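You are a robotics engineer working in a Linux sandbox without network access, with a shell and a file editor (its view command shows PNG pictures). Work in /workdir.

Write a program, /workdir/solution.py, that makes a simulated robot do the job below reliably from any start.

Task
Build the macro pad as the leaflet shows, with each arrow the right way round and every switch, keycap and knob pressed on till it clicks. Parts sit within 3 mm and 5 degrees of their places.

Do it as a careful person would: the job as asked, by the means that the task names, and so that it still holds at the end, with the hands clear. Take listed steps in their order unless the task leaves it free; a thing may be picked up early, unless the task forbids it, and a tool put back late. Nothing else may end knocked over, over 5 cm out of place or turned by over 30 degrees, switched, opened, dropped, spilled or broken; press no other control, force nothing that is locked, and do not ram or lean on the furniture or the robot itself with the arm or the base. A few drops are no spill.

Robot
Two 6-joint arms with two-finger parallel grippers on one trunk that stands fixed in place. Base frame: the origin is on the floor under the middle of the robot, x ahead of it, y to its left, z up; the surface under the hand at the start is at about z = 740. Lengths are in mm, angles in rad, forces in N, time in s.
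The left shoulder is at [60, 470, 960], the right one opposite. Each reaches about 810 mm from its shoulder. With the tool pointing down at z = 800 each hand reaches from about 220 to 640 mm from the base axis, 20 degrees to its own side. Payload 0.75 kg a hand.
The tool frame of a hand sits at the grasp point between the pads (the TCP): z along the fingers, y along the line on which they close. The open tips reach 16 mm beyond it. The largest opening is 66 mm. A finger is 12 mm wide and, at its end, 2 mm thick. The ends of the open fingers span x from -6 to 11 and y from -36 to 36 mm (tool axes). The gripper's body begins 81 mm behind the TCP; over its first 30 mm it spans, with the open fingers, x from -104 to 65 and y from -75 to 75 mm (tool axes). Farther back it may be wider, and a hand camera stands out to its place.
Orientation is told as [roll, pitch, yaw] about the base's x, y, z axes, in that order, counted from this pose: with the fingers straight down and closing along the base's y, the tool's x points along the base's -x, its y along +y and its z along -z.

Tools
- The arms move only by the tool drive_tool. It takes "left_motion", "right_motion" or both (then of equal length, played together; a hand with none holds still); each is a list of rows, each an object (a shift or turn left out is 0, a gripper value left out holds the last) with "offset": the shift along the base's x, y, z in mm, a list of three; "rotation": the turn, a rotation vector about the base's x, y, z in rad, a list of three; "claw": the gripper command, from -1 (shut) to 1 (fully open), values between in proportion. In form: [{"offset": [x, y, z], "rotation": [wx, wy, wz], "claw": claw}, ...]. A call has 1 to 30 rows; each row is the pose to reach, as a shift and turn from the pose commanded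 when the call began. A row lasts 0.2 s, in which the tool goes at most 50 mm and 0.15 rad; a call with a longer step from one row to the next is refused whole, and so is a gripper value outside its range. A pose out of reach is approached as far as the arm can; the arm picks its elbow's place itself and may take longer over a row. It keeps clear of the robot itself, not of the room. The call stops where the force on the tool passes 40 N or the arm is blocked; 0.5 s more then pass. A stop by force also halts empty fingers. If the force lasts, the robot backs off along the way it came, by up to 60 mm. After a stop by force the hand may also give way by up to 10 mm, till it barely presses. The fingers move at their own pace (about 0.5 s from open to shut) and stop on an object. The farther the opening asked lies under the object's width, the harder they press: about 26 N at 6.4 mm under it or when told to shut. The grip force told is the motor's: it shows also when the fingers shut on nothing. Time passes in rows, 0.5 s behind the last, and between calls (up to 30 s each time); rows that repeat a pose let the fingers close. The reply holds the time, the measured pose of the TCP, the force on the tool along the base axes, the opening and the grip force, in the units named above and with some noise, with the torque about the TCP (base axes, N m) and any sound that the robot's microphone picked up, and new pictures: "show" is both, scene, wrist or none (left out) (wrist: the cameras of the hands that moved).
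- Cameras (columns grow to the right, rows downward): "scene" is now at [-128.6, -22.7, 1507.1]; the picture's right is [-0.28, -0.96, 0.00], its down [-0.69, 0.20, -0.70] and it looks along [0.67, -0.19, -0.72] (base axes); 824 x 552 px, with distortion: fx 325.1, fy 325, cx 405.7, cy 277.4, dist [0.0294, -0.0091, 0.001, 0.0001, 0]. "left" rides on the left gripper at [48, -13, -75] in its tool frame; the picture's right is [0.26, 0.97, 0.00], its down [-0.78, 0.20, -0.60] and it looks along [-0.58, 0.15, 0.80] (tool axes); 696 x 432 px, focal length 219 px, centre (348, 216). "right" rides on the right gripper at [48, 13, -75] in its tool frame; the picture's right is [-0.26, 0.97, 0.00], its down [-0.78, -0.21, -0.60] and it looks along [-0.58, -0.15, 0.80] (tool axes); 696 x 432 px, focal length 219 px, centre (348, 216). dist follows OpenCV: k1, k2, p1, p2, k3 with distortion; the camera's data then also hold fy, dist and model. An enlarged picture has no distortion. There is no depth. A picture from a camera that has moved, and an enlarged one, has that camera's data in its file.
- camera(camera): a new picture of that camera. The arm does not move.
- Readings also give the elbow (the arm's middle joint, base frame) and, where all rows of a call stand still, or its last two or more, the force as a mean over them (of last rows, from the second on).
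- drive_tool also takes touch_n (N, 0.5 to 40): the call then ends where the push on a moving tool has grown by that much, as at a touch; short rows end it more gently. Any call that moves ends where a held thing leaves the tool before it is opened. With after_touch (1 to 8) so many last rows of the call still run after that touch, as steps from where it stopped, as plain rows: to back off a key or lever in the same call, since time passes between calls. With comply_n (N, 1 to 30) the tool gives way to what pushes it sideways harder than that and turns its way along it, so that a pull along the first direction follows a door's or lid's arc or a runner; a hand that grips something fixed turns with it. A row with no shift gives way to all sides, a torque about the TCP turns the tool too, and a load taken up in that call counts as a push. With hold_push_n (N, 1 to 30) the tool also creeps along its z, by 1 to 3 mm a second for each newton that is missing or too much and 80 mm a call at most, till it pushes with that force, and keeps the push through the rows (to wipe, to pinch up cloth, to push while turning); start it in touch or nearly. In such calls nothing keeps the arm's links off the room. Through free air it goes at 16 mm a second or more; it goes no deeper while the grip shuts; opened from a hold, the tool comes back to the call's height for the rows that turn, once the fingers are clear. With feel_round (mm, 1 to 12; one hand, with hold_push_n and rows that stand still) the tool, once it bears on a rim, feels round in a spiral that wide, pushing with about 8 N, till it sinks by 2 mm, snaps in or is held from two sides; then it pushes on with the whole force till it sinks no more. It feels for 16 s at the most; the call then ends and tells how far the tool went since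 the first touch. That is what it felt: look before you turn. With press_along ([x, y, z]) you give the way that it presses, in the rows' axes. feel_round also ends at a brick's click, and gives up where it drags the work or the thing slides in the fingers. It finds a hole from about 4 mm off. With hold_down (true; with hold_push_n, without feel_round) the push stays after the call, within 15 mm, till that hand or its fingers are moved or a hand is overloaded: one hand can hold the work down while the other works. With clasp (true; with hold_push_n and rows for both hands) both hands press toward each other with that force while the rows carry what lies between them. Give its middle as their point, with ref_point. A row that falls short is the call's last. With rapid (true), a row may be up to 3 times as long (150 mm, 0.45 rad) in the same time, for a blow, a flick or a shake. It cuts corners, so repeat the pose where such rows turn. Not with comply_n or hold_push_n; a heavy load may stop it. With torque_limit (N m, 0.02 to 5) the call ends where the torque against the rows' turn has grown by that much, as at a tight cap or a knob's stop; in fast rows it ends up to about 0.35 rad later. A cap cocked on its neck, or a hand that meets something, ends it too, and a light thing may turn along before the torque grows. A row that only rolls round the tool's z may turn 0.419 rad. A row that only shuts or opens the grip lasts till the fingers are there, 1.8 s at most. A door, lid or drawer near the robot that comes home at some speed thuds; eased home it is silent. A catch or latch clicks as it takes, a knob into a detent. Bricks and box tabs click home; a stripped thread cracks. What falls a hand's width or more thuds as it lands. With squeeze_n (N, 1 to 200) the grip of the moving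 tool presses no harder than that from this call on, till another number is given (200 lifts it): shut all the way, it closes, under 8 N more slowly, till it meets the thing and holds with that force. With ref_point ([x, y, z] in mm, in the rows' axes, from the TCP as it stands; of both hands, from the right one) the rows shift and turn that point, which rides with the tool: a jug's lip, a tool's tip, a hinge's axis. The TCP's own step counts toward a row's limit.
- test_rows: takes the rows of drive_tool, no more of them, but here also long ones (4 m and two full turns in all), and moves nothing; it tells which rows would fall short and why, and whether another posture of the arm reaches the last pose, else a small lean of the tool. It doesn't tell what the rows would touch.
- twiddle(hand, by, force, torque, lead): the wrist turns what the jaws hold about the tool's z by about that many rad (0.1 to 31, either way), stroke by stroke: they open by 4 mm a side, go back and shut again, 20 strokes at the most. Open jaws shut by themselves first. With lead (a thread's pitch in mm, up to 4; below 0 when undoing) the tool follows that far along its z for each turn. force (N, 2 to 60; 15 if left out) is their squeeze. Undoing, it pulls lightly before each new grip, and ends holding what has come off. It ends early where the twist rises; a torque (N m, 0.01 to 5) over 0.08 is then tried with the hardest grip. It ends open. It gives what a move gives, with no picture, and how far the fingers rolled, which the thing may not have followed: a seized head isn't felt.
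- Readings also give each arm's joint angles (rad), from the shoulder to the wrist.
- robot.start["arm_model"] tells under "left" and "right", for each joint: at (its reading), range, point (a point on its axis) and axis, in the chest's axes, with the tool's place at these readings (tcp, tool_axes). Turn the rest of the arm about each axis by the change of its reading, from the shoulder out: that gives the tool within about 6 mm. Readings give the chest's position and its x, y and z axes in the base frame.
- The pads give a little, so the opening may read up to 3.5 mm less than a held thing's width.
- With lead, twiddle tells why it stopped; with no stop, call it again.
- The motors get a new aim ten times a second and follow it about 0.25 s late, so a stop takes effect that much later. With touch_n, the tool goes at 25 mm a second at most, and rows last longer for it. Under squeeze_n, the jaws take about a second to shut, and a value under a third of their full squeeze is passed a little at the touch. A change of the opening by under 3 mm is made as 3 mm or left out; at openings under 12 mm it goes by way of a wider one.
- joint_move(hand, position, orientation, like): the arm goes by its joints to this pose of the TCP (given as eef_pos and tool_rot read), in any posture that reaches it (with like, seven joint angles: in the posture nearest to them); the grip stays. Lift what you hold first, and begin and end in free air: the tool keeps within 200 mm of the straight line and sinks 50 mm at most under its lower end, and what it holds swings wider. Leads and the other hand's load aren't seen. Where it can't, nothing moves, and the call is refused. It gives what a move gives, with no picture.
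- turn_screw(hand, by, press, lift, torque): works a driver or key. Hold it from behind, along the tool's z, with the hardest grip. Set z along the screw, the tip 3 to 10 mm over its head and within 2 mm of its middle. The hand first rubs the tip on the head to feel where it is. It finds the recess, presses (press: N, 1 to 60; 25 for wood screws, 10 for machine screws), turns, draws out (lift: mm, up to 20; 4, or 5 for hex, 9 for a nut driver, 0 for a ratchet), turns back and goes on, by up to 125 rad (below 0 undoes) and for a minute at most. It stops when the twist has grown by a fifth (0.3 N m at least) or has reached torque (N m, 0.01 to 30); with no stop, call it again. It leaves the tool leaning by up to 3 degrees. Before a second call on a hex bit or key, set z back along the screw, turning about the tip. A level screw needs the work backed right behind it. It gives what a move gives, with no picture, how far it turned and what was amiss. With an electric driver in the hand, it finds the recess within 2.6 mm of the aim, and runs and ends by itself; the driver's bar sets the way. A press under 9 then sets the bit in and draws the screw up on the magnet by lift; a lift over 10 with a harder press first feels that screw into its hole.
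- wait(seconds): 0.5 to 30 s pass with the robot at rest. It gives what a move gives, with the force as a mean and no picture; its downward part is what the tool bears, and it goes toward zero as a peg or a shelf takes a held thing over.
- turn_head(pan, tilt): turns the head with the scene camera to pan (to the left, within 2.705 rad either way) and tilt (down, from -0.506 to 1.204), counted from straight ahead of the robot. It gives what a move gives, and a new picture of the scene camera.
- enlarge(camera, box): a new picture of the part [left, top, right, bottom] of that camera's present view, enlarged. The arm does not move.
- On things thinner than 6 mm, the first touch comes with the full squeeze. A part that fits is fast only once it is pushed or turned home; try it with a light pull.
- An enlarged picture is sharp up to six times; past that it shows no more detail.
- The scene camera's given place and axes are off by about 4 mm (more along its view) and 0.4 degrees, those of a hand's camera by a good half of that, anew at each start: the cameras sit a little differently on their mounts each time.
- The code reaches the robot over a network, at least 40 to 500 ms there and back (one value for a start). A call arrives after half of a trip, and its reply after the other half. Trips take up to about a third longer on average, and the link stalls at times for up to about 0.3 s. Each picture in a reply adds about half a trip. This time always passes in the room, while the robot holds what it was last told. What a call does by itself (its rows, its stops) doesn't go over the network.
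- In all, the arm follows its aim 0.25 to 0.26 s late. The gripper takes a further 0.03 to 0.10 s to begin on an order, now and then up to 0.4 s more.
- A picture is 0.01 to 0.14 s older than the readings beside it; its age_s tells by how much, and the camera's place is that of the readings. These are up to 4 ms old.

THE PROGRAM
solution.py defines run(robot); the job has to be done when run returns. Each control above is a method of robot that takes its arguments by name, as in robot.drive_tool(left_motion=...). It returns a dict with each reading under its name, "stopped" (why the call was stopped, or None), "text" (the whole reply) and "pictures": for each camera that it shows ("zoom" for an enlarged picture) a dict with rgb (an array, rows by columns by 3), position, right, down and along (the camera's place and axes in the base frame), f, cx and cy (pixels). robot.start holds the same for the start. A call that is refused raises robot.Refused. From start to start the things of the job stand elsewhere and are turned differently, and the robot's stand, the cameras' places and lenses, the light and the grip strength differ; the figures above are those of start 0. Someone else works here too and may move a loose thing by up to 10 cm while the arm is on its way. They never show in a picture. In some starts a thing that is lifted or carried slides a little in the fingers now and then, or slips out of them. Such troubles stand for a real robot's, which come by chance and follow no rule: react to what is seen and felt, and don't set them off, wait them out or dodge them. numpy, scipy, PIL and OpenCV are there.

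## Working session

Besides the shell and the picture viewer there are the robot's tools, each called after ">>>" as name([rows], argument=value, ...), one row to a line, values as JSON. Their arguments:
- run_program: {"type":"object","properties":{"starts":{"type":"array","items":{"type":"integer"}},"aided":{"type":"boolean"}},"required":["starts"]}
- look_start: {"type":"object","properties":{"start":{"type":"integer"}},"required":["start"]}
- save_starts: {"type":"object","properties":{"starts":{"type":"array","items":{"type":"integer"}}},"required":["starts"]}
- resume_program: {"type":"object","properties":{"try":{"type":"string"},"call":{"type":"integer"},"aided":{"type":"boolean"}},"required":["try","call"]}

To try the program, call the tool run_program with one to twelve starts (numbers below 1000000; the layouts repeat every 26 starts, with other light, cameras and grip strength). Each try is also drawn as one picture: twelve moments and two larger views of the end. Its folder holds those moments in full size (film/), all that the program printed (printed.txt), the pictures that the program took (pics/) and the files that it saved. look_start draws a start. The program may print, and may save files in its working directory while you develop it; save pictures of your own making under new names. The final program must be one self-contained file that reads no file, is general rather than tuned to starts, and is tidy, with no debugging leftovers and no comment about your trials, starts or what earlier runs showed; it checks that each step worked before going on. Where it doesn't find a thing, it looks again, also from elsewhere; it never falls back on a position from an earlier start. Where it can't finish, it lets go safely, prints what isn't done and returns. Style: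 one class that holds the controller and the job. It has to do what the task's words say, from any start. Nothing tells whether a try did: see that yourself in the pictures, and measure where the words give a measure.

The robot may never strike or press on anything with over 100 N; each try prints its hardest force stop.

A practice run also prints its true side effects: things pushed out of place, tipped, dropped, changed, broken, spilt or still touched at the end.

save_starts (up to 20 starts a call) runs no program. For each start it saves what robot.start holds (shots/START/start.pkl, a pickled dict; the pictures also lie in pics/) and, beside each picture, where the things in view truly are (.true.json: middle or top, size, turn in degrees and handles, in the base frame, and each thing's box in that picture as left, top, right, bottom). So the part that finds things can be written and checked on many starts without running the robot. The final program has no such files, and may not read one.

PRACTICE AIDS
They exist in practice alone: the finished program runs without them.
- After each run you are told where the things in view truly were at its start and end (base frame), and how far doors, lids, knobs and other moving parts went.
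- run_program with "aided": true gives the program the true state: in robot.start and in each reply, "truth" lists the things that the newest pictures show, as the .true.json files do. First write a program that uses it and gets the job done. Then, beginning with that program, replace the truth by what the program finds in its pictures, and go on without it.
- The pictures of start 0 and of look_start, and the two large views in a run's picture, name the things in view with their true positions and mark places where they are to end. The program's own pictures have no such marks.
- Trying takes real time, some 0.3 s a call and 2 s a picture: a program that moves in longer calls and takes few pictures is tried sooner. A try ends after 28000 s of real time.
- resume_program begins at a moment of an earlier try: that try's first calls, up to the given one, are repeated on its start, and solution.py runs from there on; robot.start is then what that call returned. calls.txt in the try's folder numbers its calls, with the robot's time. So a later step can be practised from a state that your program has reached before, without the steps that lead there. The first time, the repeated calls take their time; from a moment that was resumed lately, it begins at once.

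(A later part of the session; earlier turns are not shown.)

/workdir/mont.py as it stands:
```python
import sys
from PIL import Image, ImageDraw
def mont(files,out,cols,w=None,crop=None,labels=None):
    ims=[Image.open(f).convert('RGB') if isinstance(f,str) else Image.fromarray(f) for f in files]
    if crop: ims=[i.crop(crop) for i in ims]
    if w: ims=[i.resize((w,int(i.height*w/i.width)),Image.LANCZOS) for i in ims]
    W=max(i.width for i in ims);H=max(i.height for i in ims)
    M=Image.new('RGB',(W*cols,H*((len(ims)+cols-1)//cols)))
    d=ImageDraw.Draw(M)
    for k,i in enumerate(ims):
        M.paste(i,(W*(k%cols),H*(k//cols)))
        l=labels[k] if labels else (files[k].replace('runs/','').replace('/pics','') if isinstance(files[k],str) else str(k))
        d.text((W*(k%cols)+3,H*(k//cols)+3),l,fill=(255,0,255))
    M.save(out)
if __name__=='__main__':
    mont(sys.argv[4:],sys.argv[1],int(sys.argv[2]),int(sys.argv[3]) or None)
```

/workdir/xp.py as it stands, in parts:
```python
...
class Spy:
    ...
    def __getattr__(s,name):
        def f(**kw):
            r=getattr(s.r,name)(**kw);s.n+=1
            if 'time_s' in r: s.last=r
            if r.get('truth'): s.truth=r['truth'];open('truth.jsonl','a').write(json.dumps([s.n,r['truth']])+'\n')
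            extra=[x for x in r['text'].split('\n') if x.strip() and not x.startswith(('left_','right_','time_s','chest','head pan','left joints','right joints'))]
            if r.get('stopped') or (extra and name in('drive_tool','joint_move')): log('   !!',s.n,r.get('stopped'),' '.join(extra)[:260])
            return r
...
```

>>> run_program(starts=[2,3,7], aided=true)

```text
start 2: the program ran to its end; ended at 317 s after 156 calls; force stops 0; side effects: none; picture: runs/031_start2/film.png
truly, at the start (base frame, mm): macro pad case middle [535.0, 80.0, 750.0], turned -145.0 degrees; keypad circuit board middle [349.0, 139.0, 760.0], turned 133.0 degrees; switch plate middle [299.0, -68.0, 756.0], turned -94.0 degrees; key switch middle [407.0, 239.0, 748.0], turned -100.0 degrees; red keycap middle [568.0, -48.0, 746.0], turned -71.0 degrees; key switch middle [403.0, 147.0, 748.0], turned -104.0 degrees; orange keycap middle [396.0, 18.0, 746.0], turned -6.0 degrees; key switch middle [471.0, 220.0, 748.0], turned -97.0 degrees; yellow keycap middle [423.0, -195.0, 746.0], turned 60.0 degrees; key switch middle [458.0, 187.0, 748.0], turned -83.0 degrees; green keycap middle [479.0, -155.0, 746.0], turned 178.0 degrees; key switch middle [572.0, 242.0, 748.0], turned -61.0 degrees; blue keycap middle [571.0, -101.0, 746.0], turned -7.0 degrees; key switch middle [533.0, 229.0, 748.0], turned -100.0 degrees; purple keycap middle [466.0, -53.0, 746.0], turned -58.0 degrees; gold knob middle [586.0, 200.0, 748.0], turned -165.0 degrees
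truly, at the end (base frame, mm): macro pad case middle [406.0, 16.0, 750.0], turned 14.0 degrees; keypad circuit board middle [405.0, 19.0, 761.0], turned 14.0 degrees; switch plate middle [405.0, 19.0, 756.0], turned 14.0 degrees; key switch middle [407.0, 239.0, 748.0], turned -100.0 degrees; red keycap middle [568.0, -48.0, 746.0], turned -71.0 degrees; key switch middle [403.0, 147.0, 748.0], turned -104.0 degrees; orange keycap middle [425.0, 127.0, 746.0], turned -18.0 degrees; key switch middle [471.0, 220.0, 748.0], turned -97.0 degrees; yellow keycap middle [423.0, -195.0, 746.0], turned 60.0 degrees; key switch middle [381.0, 27.0, 762.0], turned -166.0 degrees; green keycap middle [479.0, -155.0, 746.0], turned 178.0 degrees; key switch middle [572.0, 242.0, 748.0], turned -61.0 degrees; blue keycap middle [571.0, -101.0, 746.0], turned -7.0 degrees; key switch middle [406.0, 33.0, 762.0], turned -166.0 degrees; purple keycap middle [466.0, -53.0, 746.0], turned -58.0 degrees; gold knob middle [586.0, 200.0, 748.0], turned -165.0 degrees
Trouble: stopped in row 4 (left hand): the arm was blocked; the commanded pose is now the measured one
Trouble: stopped in row 6 (left hand): the arm was blocked; the commanded pose is now the measured one
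Trouble: stopped in row 3 (left hand): the held thing left the tool; the commanded pose is now the measured one
Trouble: stopped in row 12 (left hand): the held thing left the tool; the commanded pose is now the measured one
s+s+ real 372

start 3: the program ran to its end; ended at 288 s after 131 calls; force stops 0; side effects: none; picture: runs/031_start3/film.png
truly, at the start (base frame, mm): macro pad case middle [451.0, -55.0, 750.0], turned 2.0 degrees; keypad circuit board middle [492.0, 64.0, 765.0], turned 92.0 degrees; switch plate middle [327.0, -243.0, 756.0], turned -101.0 degrees; key switch middle [416.0, 123.0, 748.0], turned -60.0 degrees; red keycap middle [416.0, -219.0, 746.0], turned -33.0 degrees; key switch middle [405.0, 42.0, 748.0], turned -57.0 degrees; orange keycap middle [622.0, -237.0, 746.0], turned 37.0 degrees; key switch middle [470.0, 85.0, 748.0], turned -90.0 degrees; yellow keycap middle [569.0, -237.0, 746.0], turned 39.0 degrees; key switch middle [470.0, 35.0, 748.0], turned -90.0 degrees; green keycap middle [557.0, -138.0, 746.0], turned 64.0 degrees; blue keycap middle [495.0, -317.0, 746.0], turned -57.0 degrees; purple keycap middle [405.0, -261.0, 746.0], turned -74.0 degrees; gold knob middle [558.0, 107.0, 748.0], turned 108.0 degrees; silver knob middle [474.0, -191.0, 748.0], turned -56.0 degrees; board rest middle [330.0, -15.0, 747.0], turned -90.0 degrees
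truly, at the end (base frame, mm): macro pad case middle [411.0, -66.0, 750.0], turned 88.0 degrees; keypad circuit board middle [408.0, -65.0, 761.0], turned 88.0 degrees; switch plate middle [409.0, -65.0, 756.0], turned 87.0 degrees; key switch middle [395.0, -61.0, 762.0], turned 178.0 degrees; red keycap middle [416.0, -219.0, 746.0], turned -33.0 degrees; key switch middle [421.0, -87.0, 762.0], turned -92.0 degrees; orange keycap middle [622.0, -237.0, 746.0], turned 37.0 degrees; key switch middle [470.0, 85.0, 748.0], turned -90.0 degrees; yellow keycap middle [569.0, -237.0, 746.0], turned 39.0 degrees; key switch middle [470.0, 35.0, 748.0], turned -90.0 degrees; green keycap middle [557.0, -138.0, 746.0], turned 64.0 degrees; key switch middle [520.0, 85.0, 748.0], turned -90.0 degrees; blue keycap middle [495.0, -317.0, 746.0], turned -57.0 degrees; key switch middle [520.0, 35.0, 748.0], turned -90.0 degrees; purple keycap middle [405.0, -261.0, 746.0], turned -74.0 degrees; gold knob middle [558.0, 107.0, 748.0], turned 108.0 degrees
s+s+ real 325

start 7: the program ran to its end; ended at 231 s after 187 calls; force stops 0; side effects: none; picture: runs/031_start7/film.png
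truly, at the start (base frame, mm): macro pad case middle [470.0, 109.0, 750.0], turned 170.0 degrees; keypad circuit board middle [338.0, 306.0, 749.0], turned 147.0 degrees; switch plate middle [328.0, 60.0, 756.0], turned -87.0 degrees; key switch middle [462.0, 190.0, 748.0], turned -84.0 degrees; red keycap middle [521.0, -12.0, 746.0], turned -81.0 degrees; key switch middle [382.0, 211.0, 748.0], turned -127.0 degrees; orange keycap middle [471.0, -13.0, 746.0], turned -30.0 degrees; key switch middle [438.0, 283.0, 748.0], turned -110.0 degrees; yellow keycap middle [415.0, -25.0, 746.0], turned -67.0 degrees; key switch middle [579.0, 239.0, 748.0], turned -78.0 degrees; green keycap middle [459.0, 29.0, 746.0], turned 129.0 degrees; key switch middle [488.0, 275.0, 748.0], turned -121.0 degrees; blue keycap middle [512.0, -97.0, 746.0], turned -91.0 degrees; key switch middle [478.0, 237.0, 748.0], turned -80.0 degrees; purple keycap middle [366.0, -108.0, 746.0], turned 160.0 degrees; gold knob middle [567.0, 296.0, 748.0], turned -112.0 degrees
truly, at the end (base frame, mm): macro pad case middle [361.0, 223.0, 758.0], turned 104.0 degrees; keypad circuit board middle [350.0, 332.0, 749.0], turned 171.0 degrees; switch plate middle [328.0, 60.0, 756.0], turned -87.0 degrees; key switch middle [418.0, 143.0, 748.0], turned 122.0 degrees; red keycap middle [521.0, -12.0, 746.0], turned -81.0 degrees; key switch middle [362.0, 96.0, 748.0], turned -162.0 degrees; orange keycap middle [471.0, -13.0, 746.0], turned -30.0 degrees; key switch middle [438.0, 283.0, 748.0], turned -110.0 degrees; yellow keycap middle [415.0, -25.0, 746.0], turned -67.0 degrees; key switch middle [579.0, 239.0, 748.0], turned -78.0 degrees; green keycap middle [459.0, 29.0, 746.0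], turned 129.0 degrees; key switch middle [488.0, 275.0, 748.0], turned -121.0 degrees; blue keycap middle [512.0, -97.0, 746.0], turned -91.0 degrees; key switch middle [478.0, 237.0, 748.0], turned -80.0 degrees; purple keycap middle [366.0, -108.0, 746.0], turned 160.0 degrees; gold knob middle [567.0, 296.0, 748.0], turned -112.0 degrees
Trouble: stopped in row 7 (left hand): the arm was blocked; the commanded pose is now the measured one
Trouble: stopped in row 15 (left hand): the held thing left the tool; the commanded pose is now the measured one
Trouble: a part is not to be seen
Trouble: a part is not to be seen
Trouble: a part is not to be seen
Trouble: a part is not to be seen
Trouble: a part is not to be seen
Trouble: a part is not to be seen
Trouble: a part is not to be seen
Trouble: a part is not to be seen
Trouble: a part is not to be seen
Trouble: a part is not to be seen
Not built in: board, plate, switch, switch, switch, switch, switch, switch, red, orange, yellow, green, blue, purple, gold, silver
 real 438
```

```bash
cd /workdir; for n in 2 ; do echo == $n; tail -n +34 runs/031_start$n/log.txt | grep -v adopt | cut -c1-190; done
```

```text
== 2
      drv 27 [-1.3  0.7 -1.3  0.   0.1 -0.2] F [-1.2  0.6  0.9] o 29.0
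     fit 28 67 0.53 266 [-1.3 -0.9  2.1  0.1  0.1 -0.7] sd [2.4 2.3 1.  0.3 0.4 4.1]
     fit 28 67 0.53 266 [-1.3 -0.9  2.1  0.1  0.1 -0.7] sd [2.4 2.3 1.  0.3 0.4 4.1]
      drv 29 [ 1.2 -0.2  0.3  0.1 -0.   0.1] F [-1.9  3.   0.7] o 29.0
      drv 30 [ 2.6 -2.4  0.3 -0.5 -0.4  0.1] F [ 0.1 -1.   0.6] o 17.0
      drv 31 [ 1.4 -0.9  2.8 -0.2 -0.3  0. ] F [ 3.8 -3.5 -1.1] o 17.0
     fit 32 67 0.55 230 [ 1.3 -0.5  0.4  0.2 -0.4 -0.4] sd [1.  0.4 0.5 0.9 1.7 0.9]
     fit 32 67 0.55 230 [ 1.3 -0.4  0.4  0.5 -0.5 -0.5] sd [ 3.2  0.8  3.1  2.8 11.4  5.7]
    load [-1.4 -0.4 -0.2 -0.2 -0.4  0.5] 
      drv 33 [-1.3  0.7 -1.7  0.3  0.4 -0.1] F [-0.6  0.5  0.9] o 17.0
      drv 34 [ 0.3  0.1  1.9 -0.1 -0.2 -0.1] F [-2.   1.7  7.1] o 17.0
      drv 35 [-0.1  0.7 -0.9  0.   0.  -0.1] F [ 2.3 -1.  -1.7] o 22.1
      drv 36 [ 1.4 -0.2  0.5 -0.1 -0.1 -0.1] F [ 1.  -0.1 -1.9] o 22.1
[36 81s] take case left 6 -0.45 cost 42.3 at [531.  71. 741.] -146 tilt 0 stop (array([381., -18.]), -88)
      drv 37 [ 0.8  1.1  1.7  0.  -0.1 -0. ] F [-0.2  0.   1.9] o 18.2
     fit 38 86 0.72 965 [ 0.8  1.9 -2.5 -0.  -0.   0.2] sd [2.4 2.4 1.2 0.3 0.3 1.2]
      drv 39 [ 1.1 -1.   2.3  0.  -0.1  0. ] F [-2.8  1.4  0.7] o 18.2
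      drv 40 [ 0.  -0.1 -0.3  0.1  0.  -0. ] F [-3.9  2.5  1.9] o 18.2
      drv 41 [ 0.1 -0.8 -0.2  0.  -0.1 -0.2] F [-5.1  2.5  3.4] o 6.9
      drv 42 [ -9.6   7.3 -45.6   2.    3.7   0.8] F [  8.8  -5.7 -11. ] o 6.9
     fit 43 86 0.4 1027 [ 1.6 -2.2 -1.8 -2.5 -3.4  0.1] sd [0.9 1.2 1.2 1.5 1.2 0.9]
     fit 43 86 0.39 1031 [ 1.6 -2.2 -1.7 -2.6 -3.5  0.1] sd [4.1 6.7 4.6 9.5 7.  5.4]
    load [-1.9  0.1  2.7 -1.3 -4.   0.6] 
   !! 44 stopped in row 4 (left hand): the arm was blocked; the commanded pose is now the measured one stops so far: 1 stopped in row 4 (left hand): the arm was blocked; the commanded pose i
      drv 44 [0. 0. 0. 0. 0. 0.] F [-5.2  1.1 -2.1] o 6.9
[44 95s] MISHAP stopped in row 4 (left hand): the arm was blocked; the commanded pose is now the measured one
[44 95s] RECOVER
   !! 45 None stops so far: 1
      drv 45 [ -0.4   2.7 -21.8   0.5   1.1  -0.4] F [  5.5  -5.2 -10.1] o 6.9
   !! 46 None stops so far: 1
   !! 47 stopped in row 6 (left hand): the arm was blocked; the commanded pose is now the measured one stops so far: 2 stopped in row 6 (left hand): the arm was blocked; the commanded pose i
      drv 47 [0. 0. 0. 0. 0. 0.] F [-0.8  0.5 -4.1] o 7.1
[47 100s] RECOVER
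   !! 48 None stops so far: 2
      drv 48 [ 1.2 -2.8  1.6 -0.1 -0.5 -0.5] F [ 2.2 -2.  -6. ] o 8.1
   !! 49 None stops so far: 2
   !! 50 stopped in row 3 (left hand): the held thing left the tool; the commanded pose is now the measured one stops so far: 2 stopped in row 3 (left hand): the held thing left the tool; th
      drv 50 [0. 0. 0. 0. 0. 0.] F [-1.2  0.4 -0.5] o 0.0
[50 104s] RECOVER
   !! 51 None stops so far: 2
      drv 51 [ 3.5 -2.3 10.4 -0.7 -1.   0. ] F [-0.1 -0.6 -1.9] o 0.0
   !! 52 None stops so far: 2
   !! 53 None stops so far: 2
      drv 53 [-0.8 -1.   0.4 -0.2 -0.3 -0.1] F [ 2.7 -0.5  1.4] o 0.0
[60 112s] survey missing []
[60 112s] take case left 6 0.0 cost 35.5 at [483. 118. 740.] -129 tilt 0 stop (array([406.,  14.]), 11)
   !! 61 None stops so far: 2
      drv 61 [-1.1  0.2 -4.8  0.2  0.2  0. ] F [-1.6  1.9  0.4] o 17.9
     fit 62 86 0.65 1082 [-0.4  1.1 -0.2 -0.2 -0.1  0.1] sd [2.4 2.4 0.9 0.3 0.3 1.2]
   !! 63 None stops so far: 2
      drv 63 [ 0.4  1.  -0.7 -0.  -0.3 -0.3] F [ 0.7 -0.2  1.8] o 17.9
   !! 64 None stops so far: 2
      drv 64 [-0.5  0.4 -1.3 -0.1 -0.1 -0.3] F [ 1.4 -1.1  6.3] o 6.9
   !! 65 None stops so far: 2
      drv 65 [-3.1 -0.4 -6.8  0.4  0.8 -0.6] F [-0.3 -0.9 -5.5] o 8.1
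     fit 66 86 0.3 844 [-0.8 -0.7 -0.9 -1.9 -3.2 -1.6] sd [1.2 1.  1.1 1.3 1.4 0.9]
     fit 66 86 0.32 823 [-1.2 -1.2 -0.7 -3.5 -2.1 -1.7] sd [6.  5.1 4.  7.6 8.9 5.7]
    load [ 0.1 -1.1  0.9 -0.6 -3.7  1.6] 
   !! 67 None stops so far: 2
   !! 68 stopped in row 12 (left hand): the held thing left the tool; the commanded pose is now the measured one stops so far: 2 stopped in row 12 (left hand): the held thing left the tool; 
      drv 68 [0. 0. 0. 0. 0. 0.] F [ 0.1 -0.3  1.6] o 0.0
[68 141s] MISHAP stopped in row 12 (left hand): the held thing left the tool; the commanded pose is now the measured one
[68 141s] RECOVER
   !! 69 None stops so far: 2
      drv 69 [ 3.  -4.3 12.  -1.  -0.7 -0.2] F [ 0.4 -1.2 -1.6] o 0.0
   !! 70 None stops so far: 2
   !! 71 None stops so far: 2
   !! 72 None stops so far: 2
      drv 72 [-0.9  0.1  1.8 -0.  -0.3  0. ] F [1.7 0.1 0.1] o 0.0
[79 151s] survey missing []
[79 151s] take board left 22 -0.3 cost 1.7 at [346. 137. 745.] 133 tilt 10 stop None
   !! 80 None stops so far: 2
      drv 80 [-0.1 -1.6 -2.4 -0.   0.1 -0.4] F [ 0.8 -1.   0.6] o 17.0
     fit 81 112 0.77 648 [-2.9 -1.9  3.5 -0.   0.3  0.1] sd [3.2 2.4 4.7 2.3 2.3 1.2]
   !! 82 None stops so far: 2
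      drv 82 [-0.8  0.7 -0.9  0.  -0.   0.1] F [ 0.4 -0.2  1.1] o 17.0
   !! 83 None stops so far: 2
      drv 83 [-0.3  1.5 -1.4  0.3 -0.1 -0. ] F [0.4 0.5 1.5] o 4.6
   !! 84 None stops so far: 2
      drv 84 [-0.3  0.5 -0.1  0.1  0.4  0.1] F [ 0.3 -2.1 -2.1] o 4.6
     fit 85 112 0.76 586 [ 0.1  0.6  0.1 -2.4  1.1  0.1] sd [0.8 1.  1.2 1.6 1.  0.9]
     fit 85 112 0.77 585 [ 0.1  0.7  0.  -2.6  1.1  0.1] sd [ 4.4  4.1  7.2 10.8  4.3  5.8]
    load [-0.6  0.1  0.1 -0.3  2.6  0.4] 
   !! 86 None stops so far: 2
   !! 87 None stops so far: 2
      drv 87 [-1.   0.6  0.4  0.1  0.2  0.4] F [-0.2  0.2  0.7] o 4.6
     fit 88 112 0.74 637 [ 0.5 -0.5 -0.1  2.   1.5 -0.4] sd [0.8 1.  1.2 1.4 1.3 0.9]
     fit 88 112 0.74 634 [ 0.5 -0.5 -0.1  2.1  1.7 -0.5] sd [2.9 5.2 7.3 8.5 8.2 5.4]
    load [-0.7  0.   0.3 -0.2  2.5  0.5] 
     fit 88 86 0.47 215 [ 0.5 -1.6  0.  -0.  -0.   0. ] sd [2.4 2.3 0.7 0.3 0.3 1.2]
   !! 89 None stops so far: 2
      drv 89 [-0.1  0.5  1.  -0.2 -0.2 -0.1] F [ 0.4 -0.5  1.1] o 4.6
   !! 90 None stops so far: 2
      drv 90 [-0.5  0.5  0.9 -0.  -0.  -0.2] F [-1.   0.6  4.8] o 4.6
   !! 91 None stops so far: 2
      drv 91 [-0.1  0.6 -1.1  0.  -0.   0. ] F [ 2.4 -2.4 -2.6] o 14.5
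   !! 92 None stops so far: 2
      drv 92 [ 0.1  0.5 -0.2 -0.1 -0.1 -0.3] F [ 0.4 -1.2 -2.7] o 14.5
     fit 93 112 0.59 518 [-0.3  1.9 -0.4  0.4 -0.1  0.2] sd [2.8 2.8 2.1 1.7 1.7 1.6]
     fit 94 86 0.63 586 [ 0.   1.6  0.4 -0.1  0.1  0.1] sd [2.3 2.3 0.7 0.3 0.3 1.2]
[94 189s] laid board [-0.4  0.3 -0.7  0.5 -0.2  0.1]
[94 189s] take plate right 1 0.3 cost 2.6 at [292. -72. 755.] -94 tilt 0 stop None
   !! 95 None stops so far: 2
      drv 95 [-0.4 -0.2  1.9  0.  -0.7 -0.3] F [ 2.9 -1.3  1. ] o 14.5
   !! 96 None stops so far: 2
      drv 96 [-2.  -0.6 -0.3 -0.  -0.   0.1] F [-0.7  0.1  1.5] o 66.0
     fit 97 36 0.8 528 [ 0.7  0.  -0.2  0.2 -0.3  0.1] sd [2.9 2.3 4.5 2.4 2.4 1.2]
   !! 98 None stops so far: 2
      drv 98 [-0.7 -1.3 -2.1 -0.4  0.1 -0. ] F [0.3 0.1 1. ] o 66.0
   !! 99 None stops so far: 2
      drv 99 [-0.3 -0.7 -0.8  0.2 -0.1  0.1] F [-0.7  0.   1.5] o 66.0
   !! 100 None stops so far: 2
      drv 100 [ 0.1 -1.9 -1.9 -0.2 -0.   0.2] F [-0.6 -1.4  3.3] o 55.2
   !! 101 None stops so far: 2
      drv 101 [-1.2 -2.3 -1.5 -0.5  0.3 -0. ] F [-0.2  0.9 -2.4] o 55.2
     fit 102 36 0.67 556 [-0.  -0.3 -0.2 -0.   0.5 -0.2] sd [0.4 1.  0.6 1.7 0.9 0.9]
     fit 102 36 0.67 556 [-0.  -0.3 -0.2 -0.   0.6 -0.2] sd [ 0.6  3.1  3.  11.4  2.9  5.5]
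    load [ 0.2  0.   0.3 -0.5  0.1  0. ] 
   !! 103 None stops so far: 2
   !! 104 None stops so far: 2
      drv 104 [-1.1 -0.8  1.5  0.4 -0.2  0.2] F [0.7 0.7 0.7] o 55.2
     fit 105 36 0.72 606 [ 0.2  0.  -0.2 -0.7 -0.4 -0.1] sd [0.9 0.5 0.6 0.9 1.7 0.9]
     fit 105 36 0.72 606 [ 0.2  0.  -0.2 -0.8 -0.4 -0.1] sd [ 3.   0.9  3.   3.9 11.1  5.5]
    load [ 0.1  0.   0.3 -0.8  0.2 -0.1] 
     fit 105 198 0.59 90 [-0.9 -0.5  0.  -0.   0.   0.7] sd [2.4 2.4 1.2 0.3 0.3 1.2]
   !! 106 None stops so far: 2
      drv 106 [-0.8 -0.7 -1.9 -0.3  0.2  0.2] F [-0.6 -0.8 -0.3] o 55.2
   !! 107 None stops so far: 2
      drv 107 [ 0.1 -0.4 -0.9 -0.2 -0.1  0.1] F [-0.5 -1.5  0.3] o 55.2
   !! 108 None stops so far: 2
      drv 108 [ 0.4  0.9  2.4  0.3 -0.3 -0.4] F [-1.9 -2.7  4.7] o 55.2
   !! 109 None stops so far: 2
      drv 109 [ 1.2 -0.4 -0.3  0.1 -0.2 -0.3] F [ 2.4  4.5 -2.6] o 64.2
   !! 110 None stops so far: 2
      drv 110 [ 2.1  0.2  1.5  0.2 -0.2 -0.2] F [ 2.   3.2 -0.7] o 64.2
     fit 111 36 0.82 525 [ 0.6 -0.6  0.5  0.2  0.5 -0.6] sd [2.8 2.7 2.3 1.7 1.7 1.6]
     fit 112 198 0.68 698 [ 0.7 -0.5  0.4 -0.1  0.1 -0.7] sd [2.4 2.3 1.1 0.3 0.3 1.2]
[112 227s] laid plate [-0.1 -0.1 -0.1  0.3  0.3  0.1]
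   !! 113 None stops so far: 2
   !! 114 None stops so far: 2
   !! 115 None stops so far: 2
      drv 115 [ 0.2 -0.5  3.2 -0.1 -0.2 -0. ] F [1.8 0.1 1. ] o 64.2
[122 239s] survey missing []
[122 239s] take switch left 0 -0.15 cost 0.4 at [454. 182. 740.] 6 tilt 0 stop None
   !! 123 None stops so far: 2
      drv 123 [-1.   0.9 -1.2  0.1  0.2  0. ] F [-0.5  0.   1.5] o 24.6
     fit 124 120 0.66 391 [ 0.2 -0.7 -1.9 -0.1  0.   0.1] sd [2.4 2.3 0.8 0.3 0.3 4. ]
   !! 125 None stops so far: 2
      drv 125 [ 1.1 -0.3  0.2  0.1  0.  -0.3] F [-2.3  1.8  1.4] o 24.6
   !! 126 None stops so far: 2
      drv 126 [ 1.5 -0.5  0.1 -0.  -0.1 -0.1] F [-1.4  1.4  0.6] o 12.2
   !! 127 None stops so far: 2
      drv 127 [ 0.4 -0.2 -0.3 -0.   0.2 -0.2] F [-0.8 -0.3 -2.2] o 12.2
     fit 128 120 0.64 287 [ 0.1  0.2 -0.5 -0.1  0.5  0.1] sd [1.  0.4 0.5 0.9 1.7 0.9]
     fit 128 120 0.64 286 [ 0.2  0.3 -0.6 -0.   0.5  0.2] sd [ 3.7  0.8  3.   2.7 11.4  5.7]
    load [-0.1  0.2  0.5  0.   0.5 -0.1] 
   !! 129 None stops so far: 2
      drv 129 [ 0.2  0.   0.6  0.2 -0.  -0.4] F [ 0.4 -0.5  1.9] o 12.2
     fit 130 120 0.58 120 [-0.3  1.1 -0.4  0.2 -0.1 -0. ] sd [0.5 1.  0.5 1.7 0.9 0.9]
     fit 130 120 0.73 115 [ 0.3 -0.4 -3.4  0.5  0.5 -0. ] sd [ 1.1  3.6  3.  11.2  3.5  5.7]
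    load [ 0.   0.2  3.5  0.3  0.6 -0. ] SLID
     fit 130 234 0.57 1360 [ 0.1  0.6 -0.2 -0.2  0.1 -0. ] sd [2.4 2.3 0.7 0.3 0.3 1.2]
[130 262s] feel switch span 520 q [ 0.95  0.8   1.28  0.02  0.89 -0.33] tilt 0.16
   !! 131 None stops so far: 2
      rel 131 [ 1.5  1.2  4.1  5.6 -5.5 -0.2] F [0.2 0.7 1.6] o 12.2
   !! 132 None stops so far: 2
      rel 132 [ 1.4  1.3 -0.1  5.6 -5.6 -0.2] F [ 0.7 -0.9  1.8] o 12.2
   !! 133 None stops so far: 2
      rel 133 [ 1.1 -0.8 -0.6  5.4 -6.2  0.1] F [ 5.6 -3.1 -0.4] o 12.2
   !! 134 None stops so far: 2
      rel 134 [ 1.9 -0.8 -2.1  0.3 -0.2 -0. ] F [-2.7  3.9  1.7] o 12.2
   !! 135 None stops so far: 2
      rel 135 [ 2.4 -0.3  0.1  0.3 -0.2 -0. ] F [-2.5  3.7  1. ] o 12.2
   !! 136 None stops so far: 2
      rel 136 [ 1.6 -0.5 -0.3  0.3  0.1  0.1] F [ 1.1 -1.9 10.4] o 12.2
   !! 137 None heard: snap stops so far: 2
      rel 137 [ 1.2 -0.4 -1.3  0.2  0.2  0.1] F [ 3.6 -4.7 16. ] o 12.2
[137 278s] pressed switch True
   !! 138 None stops so far: 2
      drv 138 [ 1.  -1.1 -0.8 -0.1 -0.   0. ] F [ 0.8 -1.3 -2.6] o 17.0
   !! 139 None stops so far: 2
      drv 139 [ 0.4 -0.3 -0.1 -0.   0.1 -0.2] F [ 0.6 -1.  -2.2] o 17.0
[139 281s] take switch left 3 -0.15 cost 0.4 at [529. 223. 740.] 78 tilt 0 stop None
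   !! 140 None stops so far: 2
      drv 140 [-1.1 -0.1 -0.9  0.  -0.2  0.3] F [-0.1 -0.5  1.2] o 24.2
     fit 141 120 0.62 391 [-0.3 -0.2 -1.3 -0.   0.   1.1] sd [2.4 2.3 0.7 0.3 0.3 4.3]
   !! 142 None stops so far: 2
      drv 142 [ 0.5 -0.7  0.1 -0.1  0.1 -0. ] F [-3.8  0.5  1.4] o 24.2
   !! 143 None stops so far: 2
      drv 143 [ 1.9 -0.8  0.3  0.  -0.4 -0.2] F [-1.5  1.4  0.9] o 12.2
   !! 144 None stops so far: 2
      drv 144 [ 0.7 -0.  -1.2 -0.  -0.1 -0.2] F [ 1.4 -0.9 -2. ] o 12.2
     fit 145 120 0.59 277 [ 1.6 -0.1 -0.5  0.1  0.1 -0.1] sd [1.  0.5 0.5 0.9 1.7 0.9]
     fit 145 120 0.57 273 [ 1.6 -0.1 -0.9  0.1  3.5 -0.4] sd [ 3.6  1.   3.   3.3 11.3  5.7]
    load [-1.5  0.2  0.7 -0.1  0.1  0.1] 
   !! 146 None stops so far: 2
      drv 146 [-0.3  0.1  0.1  0.   0.  -0.3] F [ 0.3 -0.5  1.7] o 12.2
     fit 147 120 0.6 113 [-0.1 -0.4 -0.1 -0.   0.1  0.1] sd [0.5 1.  0.5 1.7 0.9 0.9]
     fit 147 120 0.71 109 [ 0.5 -1.6 -2.6  0.5  0.4  0.1] sd [ 1.1  3.6  3.  11.2  3.6  5.7]
    load [-1.3  0.2  2.8  0.3  0.6 -0.2] SLID
     fit 147 354 0.61 1455 [-0.1  1.   0.2  0.1  0.1 -0.1] sd [2.3 2.3 0.7 0.3 0.3 1.2]
[147 298s] feel switch span 528 q [ 0.9   0.83  1.22  0.03  0.92 -0.39] tilt 0.17
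   !! 148 None stops so far: 2
      rel 148 [ 2.3 -1.3  3.4 -5.7 -5.8  0.1] F [ 1.  -0.4  1.1] o 12.2
   !! 149 None stops so far: 2
      rel 149 [ 2.5 -1.5 -0.3 -5.8 -5.8  0.1] F [-0.3 -0.6  2.6] o 12.2
   !! 150 None stops so far: 2
      rel 150 [-1.7 -1.7 -0.2 -6.  -5.6 -0.1] F [ 3.  -0.8  2.1] o 12.2
   !! 151 None stops so far: 2
      rel 151 [-2.1 -2.5 -1.1 -0.2 -0.1 -0.4] F [-3.6  3.1  3.7] o 12.2
   !! 152 None stops so far: 2
      rel 152 [-1.1 -2.5  1.2 -0.   0.2  0.2] F [-2.5  3.3  0.5] o 12.2
   !! 153 None stops so far: 2
      rel 153 [-1.1 -1.7 -0.1  0.2  0.1  0.4] F [ 2.1 -1.8  9.2] o 12.2
   !! 154 None heard: snap stops so far: 2
      rel 154 [-0.8 -1.8 -1.2  0.2  0.1  0.2] F [ 4.8 -4.6 16.4] o 12.2
[154 314s] pressed switch True
   !! 155 None stops so far: 2
      drv 155 [ 1.1 -1.9  2.5 -0.2  0.1  0.2] F [-0.8  0.8 -1.2] o 17.0
   !! 156 None stops so far: 2
      drv 156 [ 1.4 -1.2 -0.5  0.1  0.1 -0.1] F [ 0.8 -0.3 -2.3] o 17.0
```

View /workdir/runs/031_start7/film.png

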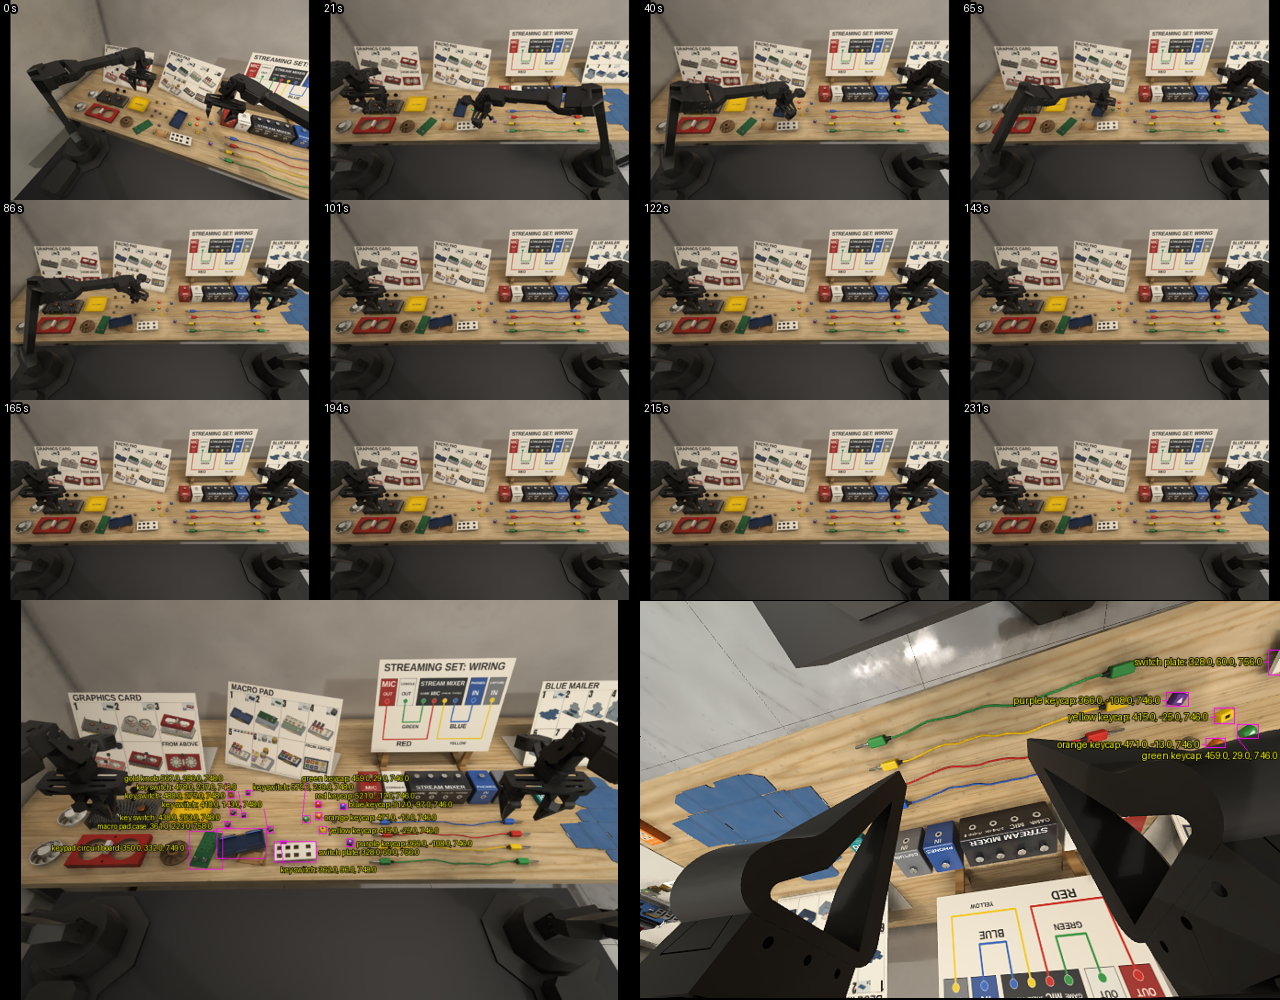

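```bash
cd /workdir && sed -i "s/'left joints','right joints'))/'left joints','right joints','stops so far'))/" xp.py; for n in 3 7; do echo == $n; tail -n +34 runs/031_start$n/log.txt | grep -v adopt | grep -v "None stops" | grep -A14 "take case" | cut -c1-170; done; grep -E "take|feel|pressed|laid|load" runs/031_start3/log.txt
```

```text
== 3
== 7
[26 54s] take case right 8 -0.15 cost 49.3 at [454. -54. 738.] 3 tilt 0 stop (array([411., -65.]), 88)
    load [ 1.5  0.2  3.   1.3  6.1 -1.2] SLID
    load [ 3.3 -0.9  3.5  1.4  4.7  0.5] 
[40 90s] take board left 7 -0.3 cost 1.3 at [497.  63. 751.] 92 tilt 1 stop None
    load [-0.6 -0.3  0.1  0.4 -0.6  0.4] 
    load [-0.9 -0.   0.4  0.8 -0.9  0.2] SLID
[58 128s] laid board [-0.7  0.8  0.8 -0.1  0.2  0.2]
[58 128s] take plate right 1 0.0 cost 0.8 at [ 329. -243.  753.] -101 tilt 0 stop None
    load [ 0.1  0.1  0.6 -0.1 -0.1 -0.1] 
    load [-0.   0.   0.6 -0.3  0.1 -0. ] 
    load [-0.1  0.1  0.6 -0.2 -0.4 -0. ] 
    load [-0.1  0.1  0.6 -0.3 -1.1 -0. ] 
[84 185s] laid plate [ 0.2 -0.3 -0.5 -0.3  0.4  0. ]
[92 193s] take switch right 0 -0.3 cost 3.3 at [407.  42. 740.] 33 tilt 0 stop None
    load [-1.1 -0.  -0.2 -0.4  3.8 -0.9] 
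    load [-1.7 -0.2  1.2 -0.1  2.9 -0.7] SLID
[102 220s] feel switch span 484 q [ 0.92  0.72  1.49 -0.43  0.77  1.24] tilt 0.36
[110 240s] pressed switch True
[112 243s] take switch left 0 -0.45 cost 4.9 at [417. 123. 740.] 30 tilt 0 stop None
    load [ 0.9  0.2 -0.1  0.   1.  -0. ] 
    load [ 0.5  0.   0.1  0.   0.1 -0. ] 
[124 272s] feel switch span 554 q [ 0.9   0.97  1.03  0.43  0.84 -0.97] tilt 0.46
[129 285s] pressed switch True
```

```bash
cd /workdir && ls runs/021_start7; cat runs/021_start7/printed.txt | cut -c1-170 | head -60; python3 mont.py tmp/m.png 3 460 runs/031_start2/fit_0043_0.jpg runs/031_start2/fit_0066_0.jpg runs/031_start2/fit_0088_2.jpg runs/031_start2/fit_0105_2.jpg runs/031_start2/fit_0130_0.jpg runs/031_start2/fit_0130_1.jpg runs/031_start2/fit_0128_0.jpg runs/031_start2/fit_0130_2.jpg runs/031_start2/fit_0085_0.jpg
```

```text
calls.txt
film
film.png
fit_0057_0.jpg
fit_0064_1.jpg
fit_0066_2.jpg
fit_0072_3.jpg
fit_0074_4.jpg
fit_0087_5.jpg
fit_0088_6.jpg
fit_0090_7.jpg
fit_0096_8.jpg
fit_0098_9.jpg
fit_0109_0.jpg
fit_0110_1.jpg
fit_0112_2.jpg
fit_0118_3.jpg
fit_0120_4.jpg
fit_0133_5.jpg
fit_0134_6.jpg
pics
printed.txt
solution.py
sw3.ck
   fit 57 0.88 611 [-0.2 -0.2 -0.4 -0.  -0.   0. ] sd [0.5 0.5 0.5 0.7 0.5 0.2]
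     desc [-0.1 -0.8 -0.9  0.   0.   0.1] [-1. -4.  5.  0. -1. -3.]
[59] 99s plate held [470.6 106.3 768.8] F [0.1 0.8 5.7] o 55.2 | 
[61] 105s dragged [ 7.9  7.4  0.8  0.3 -0.3 -0.7] F [ 4.3 -1.4  0.4] o 55.2 | 
   fit 64 0.87 603 [ 0.9 -1.  -0.3 -0.4  0.2 -1.1] sd [2.1 2.1 0.7 0.3 0.3 2.9]
[418.84 110.23 754.02] -1.6466119788673304
   fit 66 0.07 376 [ -5.9 -10.6  -0.1   0.1  -0.   -0.2] sd [2.1 2.1 0.5 0.3 0.3 1.2]
     desc [ 3.3 -1.7 12.3 -0.7 -0.8 -0.7] [ 2. 25.  0. -3. -6. 15.]
     desc [ 3.7  1.2 -1.9 -0.3 -0.6  0.6] [ 6. -4. -1.  2. 17. -6.]
     desc [-1.1  0.1  2.8 -0.  -0.  -0. ] [-1.  9. -6. -0. -2. -0.]
[70] 121s gripped [-1.8 -5.2  3.  -0.3 -0.3 -0.2] F [-1.  -0.2 12.4] o 0.0 | 
   fit 72 0.0 146 [ 0.4  0.   0.   0.   0.1 -0.1] sd [2.  1.  0.3 1.7 1.7 1.7]
   hold change [-0.4 -0.  -0.  -0.   0.1  0.1]
hold vs plan [-2.5  5.1  3.  -0.3  0.4 -0.1]
   fit 74 0.07 435 [-0.2  0.1 -0.2  0.1 -0.  -0.1] sd [0.5 0.5 0.5 0.3 0.3 0.2]
     desc [-3.2  0.9 -6.2  0.5  0.5  0. ] [ -3. -11.  -4.   0.   2.  -4.]
     desc [-2.2  0.6 -3.7  0.4  0.5  0. ] [-2. -8.  1. -2. -4. -1.]
     desc [-0.3 -1.7 -0.1 -0.1 -0.   0. ] [-2. -2.  4. -1. -1. -2.]
     desc [-0.3  0.3  0.1  0.  -0.2  0.1] [-1.  3. -5.  3.  4. -5.]
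[79] 136s down [-1.   1.   1.   0.1 -0.   0.1] F [-0.7  0.   0.5] o 0.0 | 
[80] 137s push3 [-2.   2.  -3.8  0.6  0.3  0.1] F [-1.   1.2  1.4] o 0.0 | 
[81] 139s push8 [-3.1  4.6 -8.8  0.9  0.7  0.2] F [0.9 0.3 0.8] o 0.0 | 
[82] 140s push15 [ -2.8   6.4 -10.9   1.1   0.8   0.1] F [ 2.6 -0.7  7.4] o 0.0 | 
[83] 157s feel [ -3.8   7.  -11.    1.7   1.4  -0.9] F [-4.5  2.5 10.6] o 0.0 | the left tool went since the first touch: [-0.8, 0.7, -0.1]
[84] 158s open [-0.7  8.2 -7.3  1.8  1.6 -0.8] F [-2.5  0.9 -0.4] o 7.6 | 
[85] 160s up [ 2.3  9.8 16.3  1.7  1.2 -0.7] F [ 0.6 -1.  -2.9] o 7.8 | 
   fit 87 0.13 433 [ 8.9 -7.8  0.5 -0.  -0.   0. ] sd [2.1 2.1 0.5 0.3 0.3 1.2]
   fit 88 0.15 198 [ 1.3  4.  17.5 -2.6  0.1  0.9] sd [1.2 1.2 3.  1.7 1.7 1.2]
in plate [ 0.  0. -0.  0.  0.  0.]
   fit 90 0.31 320 [ 0.1 -0.  -0.5 -0.   0.1 -0.3] sd [2.1 2.1 0.5 0.3 0.3 1.2]
     desc [ 2.3 -1.2  5.3 -0.2 -0.5 -0.2] [ 0.  9.  5.  0. -4.  3.]
     desc [ 1.3 -1.5  3.8 -0.2 -0.6  0.3] [-2.  8. -1.  2.  3. -9.]
     desc [ 0.6 -1.5  3.7 -0.1 -0.1 -0.1] [-2.  6.  4. -1. -7.  1.]
[94] 172s gripped [ 1.3 -1.1  3.4 -0.  -0.4 -0.2] F [-2.3  0.7 20.3] o 3.4 | 
   fit 96 0.24 97 [ 5.4 -1.2  0.   0.6  0.3 -0.3] sd [2.  1.  0.3 1.7 1.7 1.7]
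   hold change [-5.1 -2.1 -0.1 -0.6  0.2  0.3]
hold vs plan [-3.8 -0.7  3.3 -0.7  0.5  0.1]
   fit 98 0.26 584 [-0.6  2.2 -0.  -0.  -0.   1.6] sd [2.1 2.1 0.5 0.3 0.3 1.2]
     desc [-0.2  2.8 -5.9  0.6  0.6 -0.1] [  4. -15.   4.   0.  -4.   6.]
     desc [-0.7  2.6 -4.5  0.3  0.   0.6] [  2.  -5.  -9.   4.  11. -11.]
     desc [-0.7  2.2 -1.7  0.3  0.1 -0.1] [ 1. -1. -5.  3.  0.  0.]
     desc [-0.9  2.2 -2.2  0.4  0.2 -0.1] [ 1. -3. -3.  3. -1.  2.]
[103] 187s down [ 0.4  1.9  2.1  0.1 -0.  -0.1] F [-2.7  3.3  7. ] o 2.8 | 
[104] 188s push3 [ 0.4  1.9  1.9  0.1 -0.  -0.1] F [-2.8  3.2  9.1] o 2.8 | 
[105] 190s push8 [-0.1  2.6  0.7  0.3  0.1 -0.2] F [-1.7  1.7 13.6] o 2.9 | heard: snap
[106] 191s open [ 1.  -2.5  4.6 -0.1 -0.  -0.6] F [ 1.1  0.1 -1.9] o 19.9 | 
[107] 193s up [-0.2 -0.8 25.6  0.   0.2 -0.5] F [ 0.2 -0.1 -2. ] o 19.9 | 
   fit 109 0.32 696 [-0.8  6.9 -2.3  1.   0.2  3.5] sd [2.9 2.9 0.5 0.3 0.3 1.6]
   fit 110 0.45 354 [-2.2  6.  -1.  -2.3 -4.1  2.6] sd [1.2 1.2 3.  1.7 1.7 1.2]
in plate [-5.6 -2.5 -1.   4.3 -2.   2.6]
   fit 112 0.65 348 [ 2.6 -1.6 -0.7 -0.1 -0.   0. ] sd [2.1 2.1 0.5 0.3 0.3 1.2]
     desc [-0.2 -1.2 -0.6 -0.1  0.1 -0.1] [-1. -3.  3. -3. -1.  2.]
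     desc [ 0.3 -1.4 -1.3 -0.2  0.  -0.3] [-1. -5.  3. -5.  4.  9.]
     desc [ 0.6  0.3  1.7 -0.2 -0.2  0.1] [ 2.  6. -3. -2.  3.  1.]
[116] 206s gripped [ 0.6  1.   1.1  0.1 -0.3  0.2] F [ 0.  -0.6  4.9] o 12.0 | 
   fit 118 0.51 277 [ 1.4  1.  -0.3  1.3 -0.4  0. ] sd [2.  1.  0.3 1.7 1.7 1.7]
   hold change [-0.5  1.7  0.3 -1.3  0.4 -0. ]
hold vs plan [-0.5  0.4  1.5 -1.1  0.6  0.2]
   fit 120 0.28 885 [-3.   6.5  1.   0.2  0.   3.6] sd [2.9 2.9 0.5 0.3 0.3 1.6]
     desc [ 0.7 -0.1  2.  -0.2 -0.2  0.1] [ 1.  5. -2. -1.  3. -0.]
```

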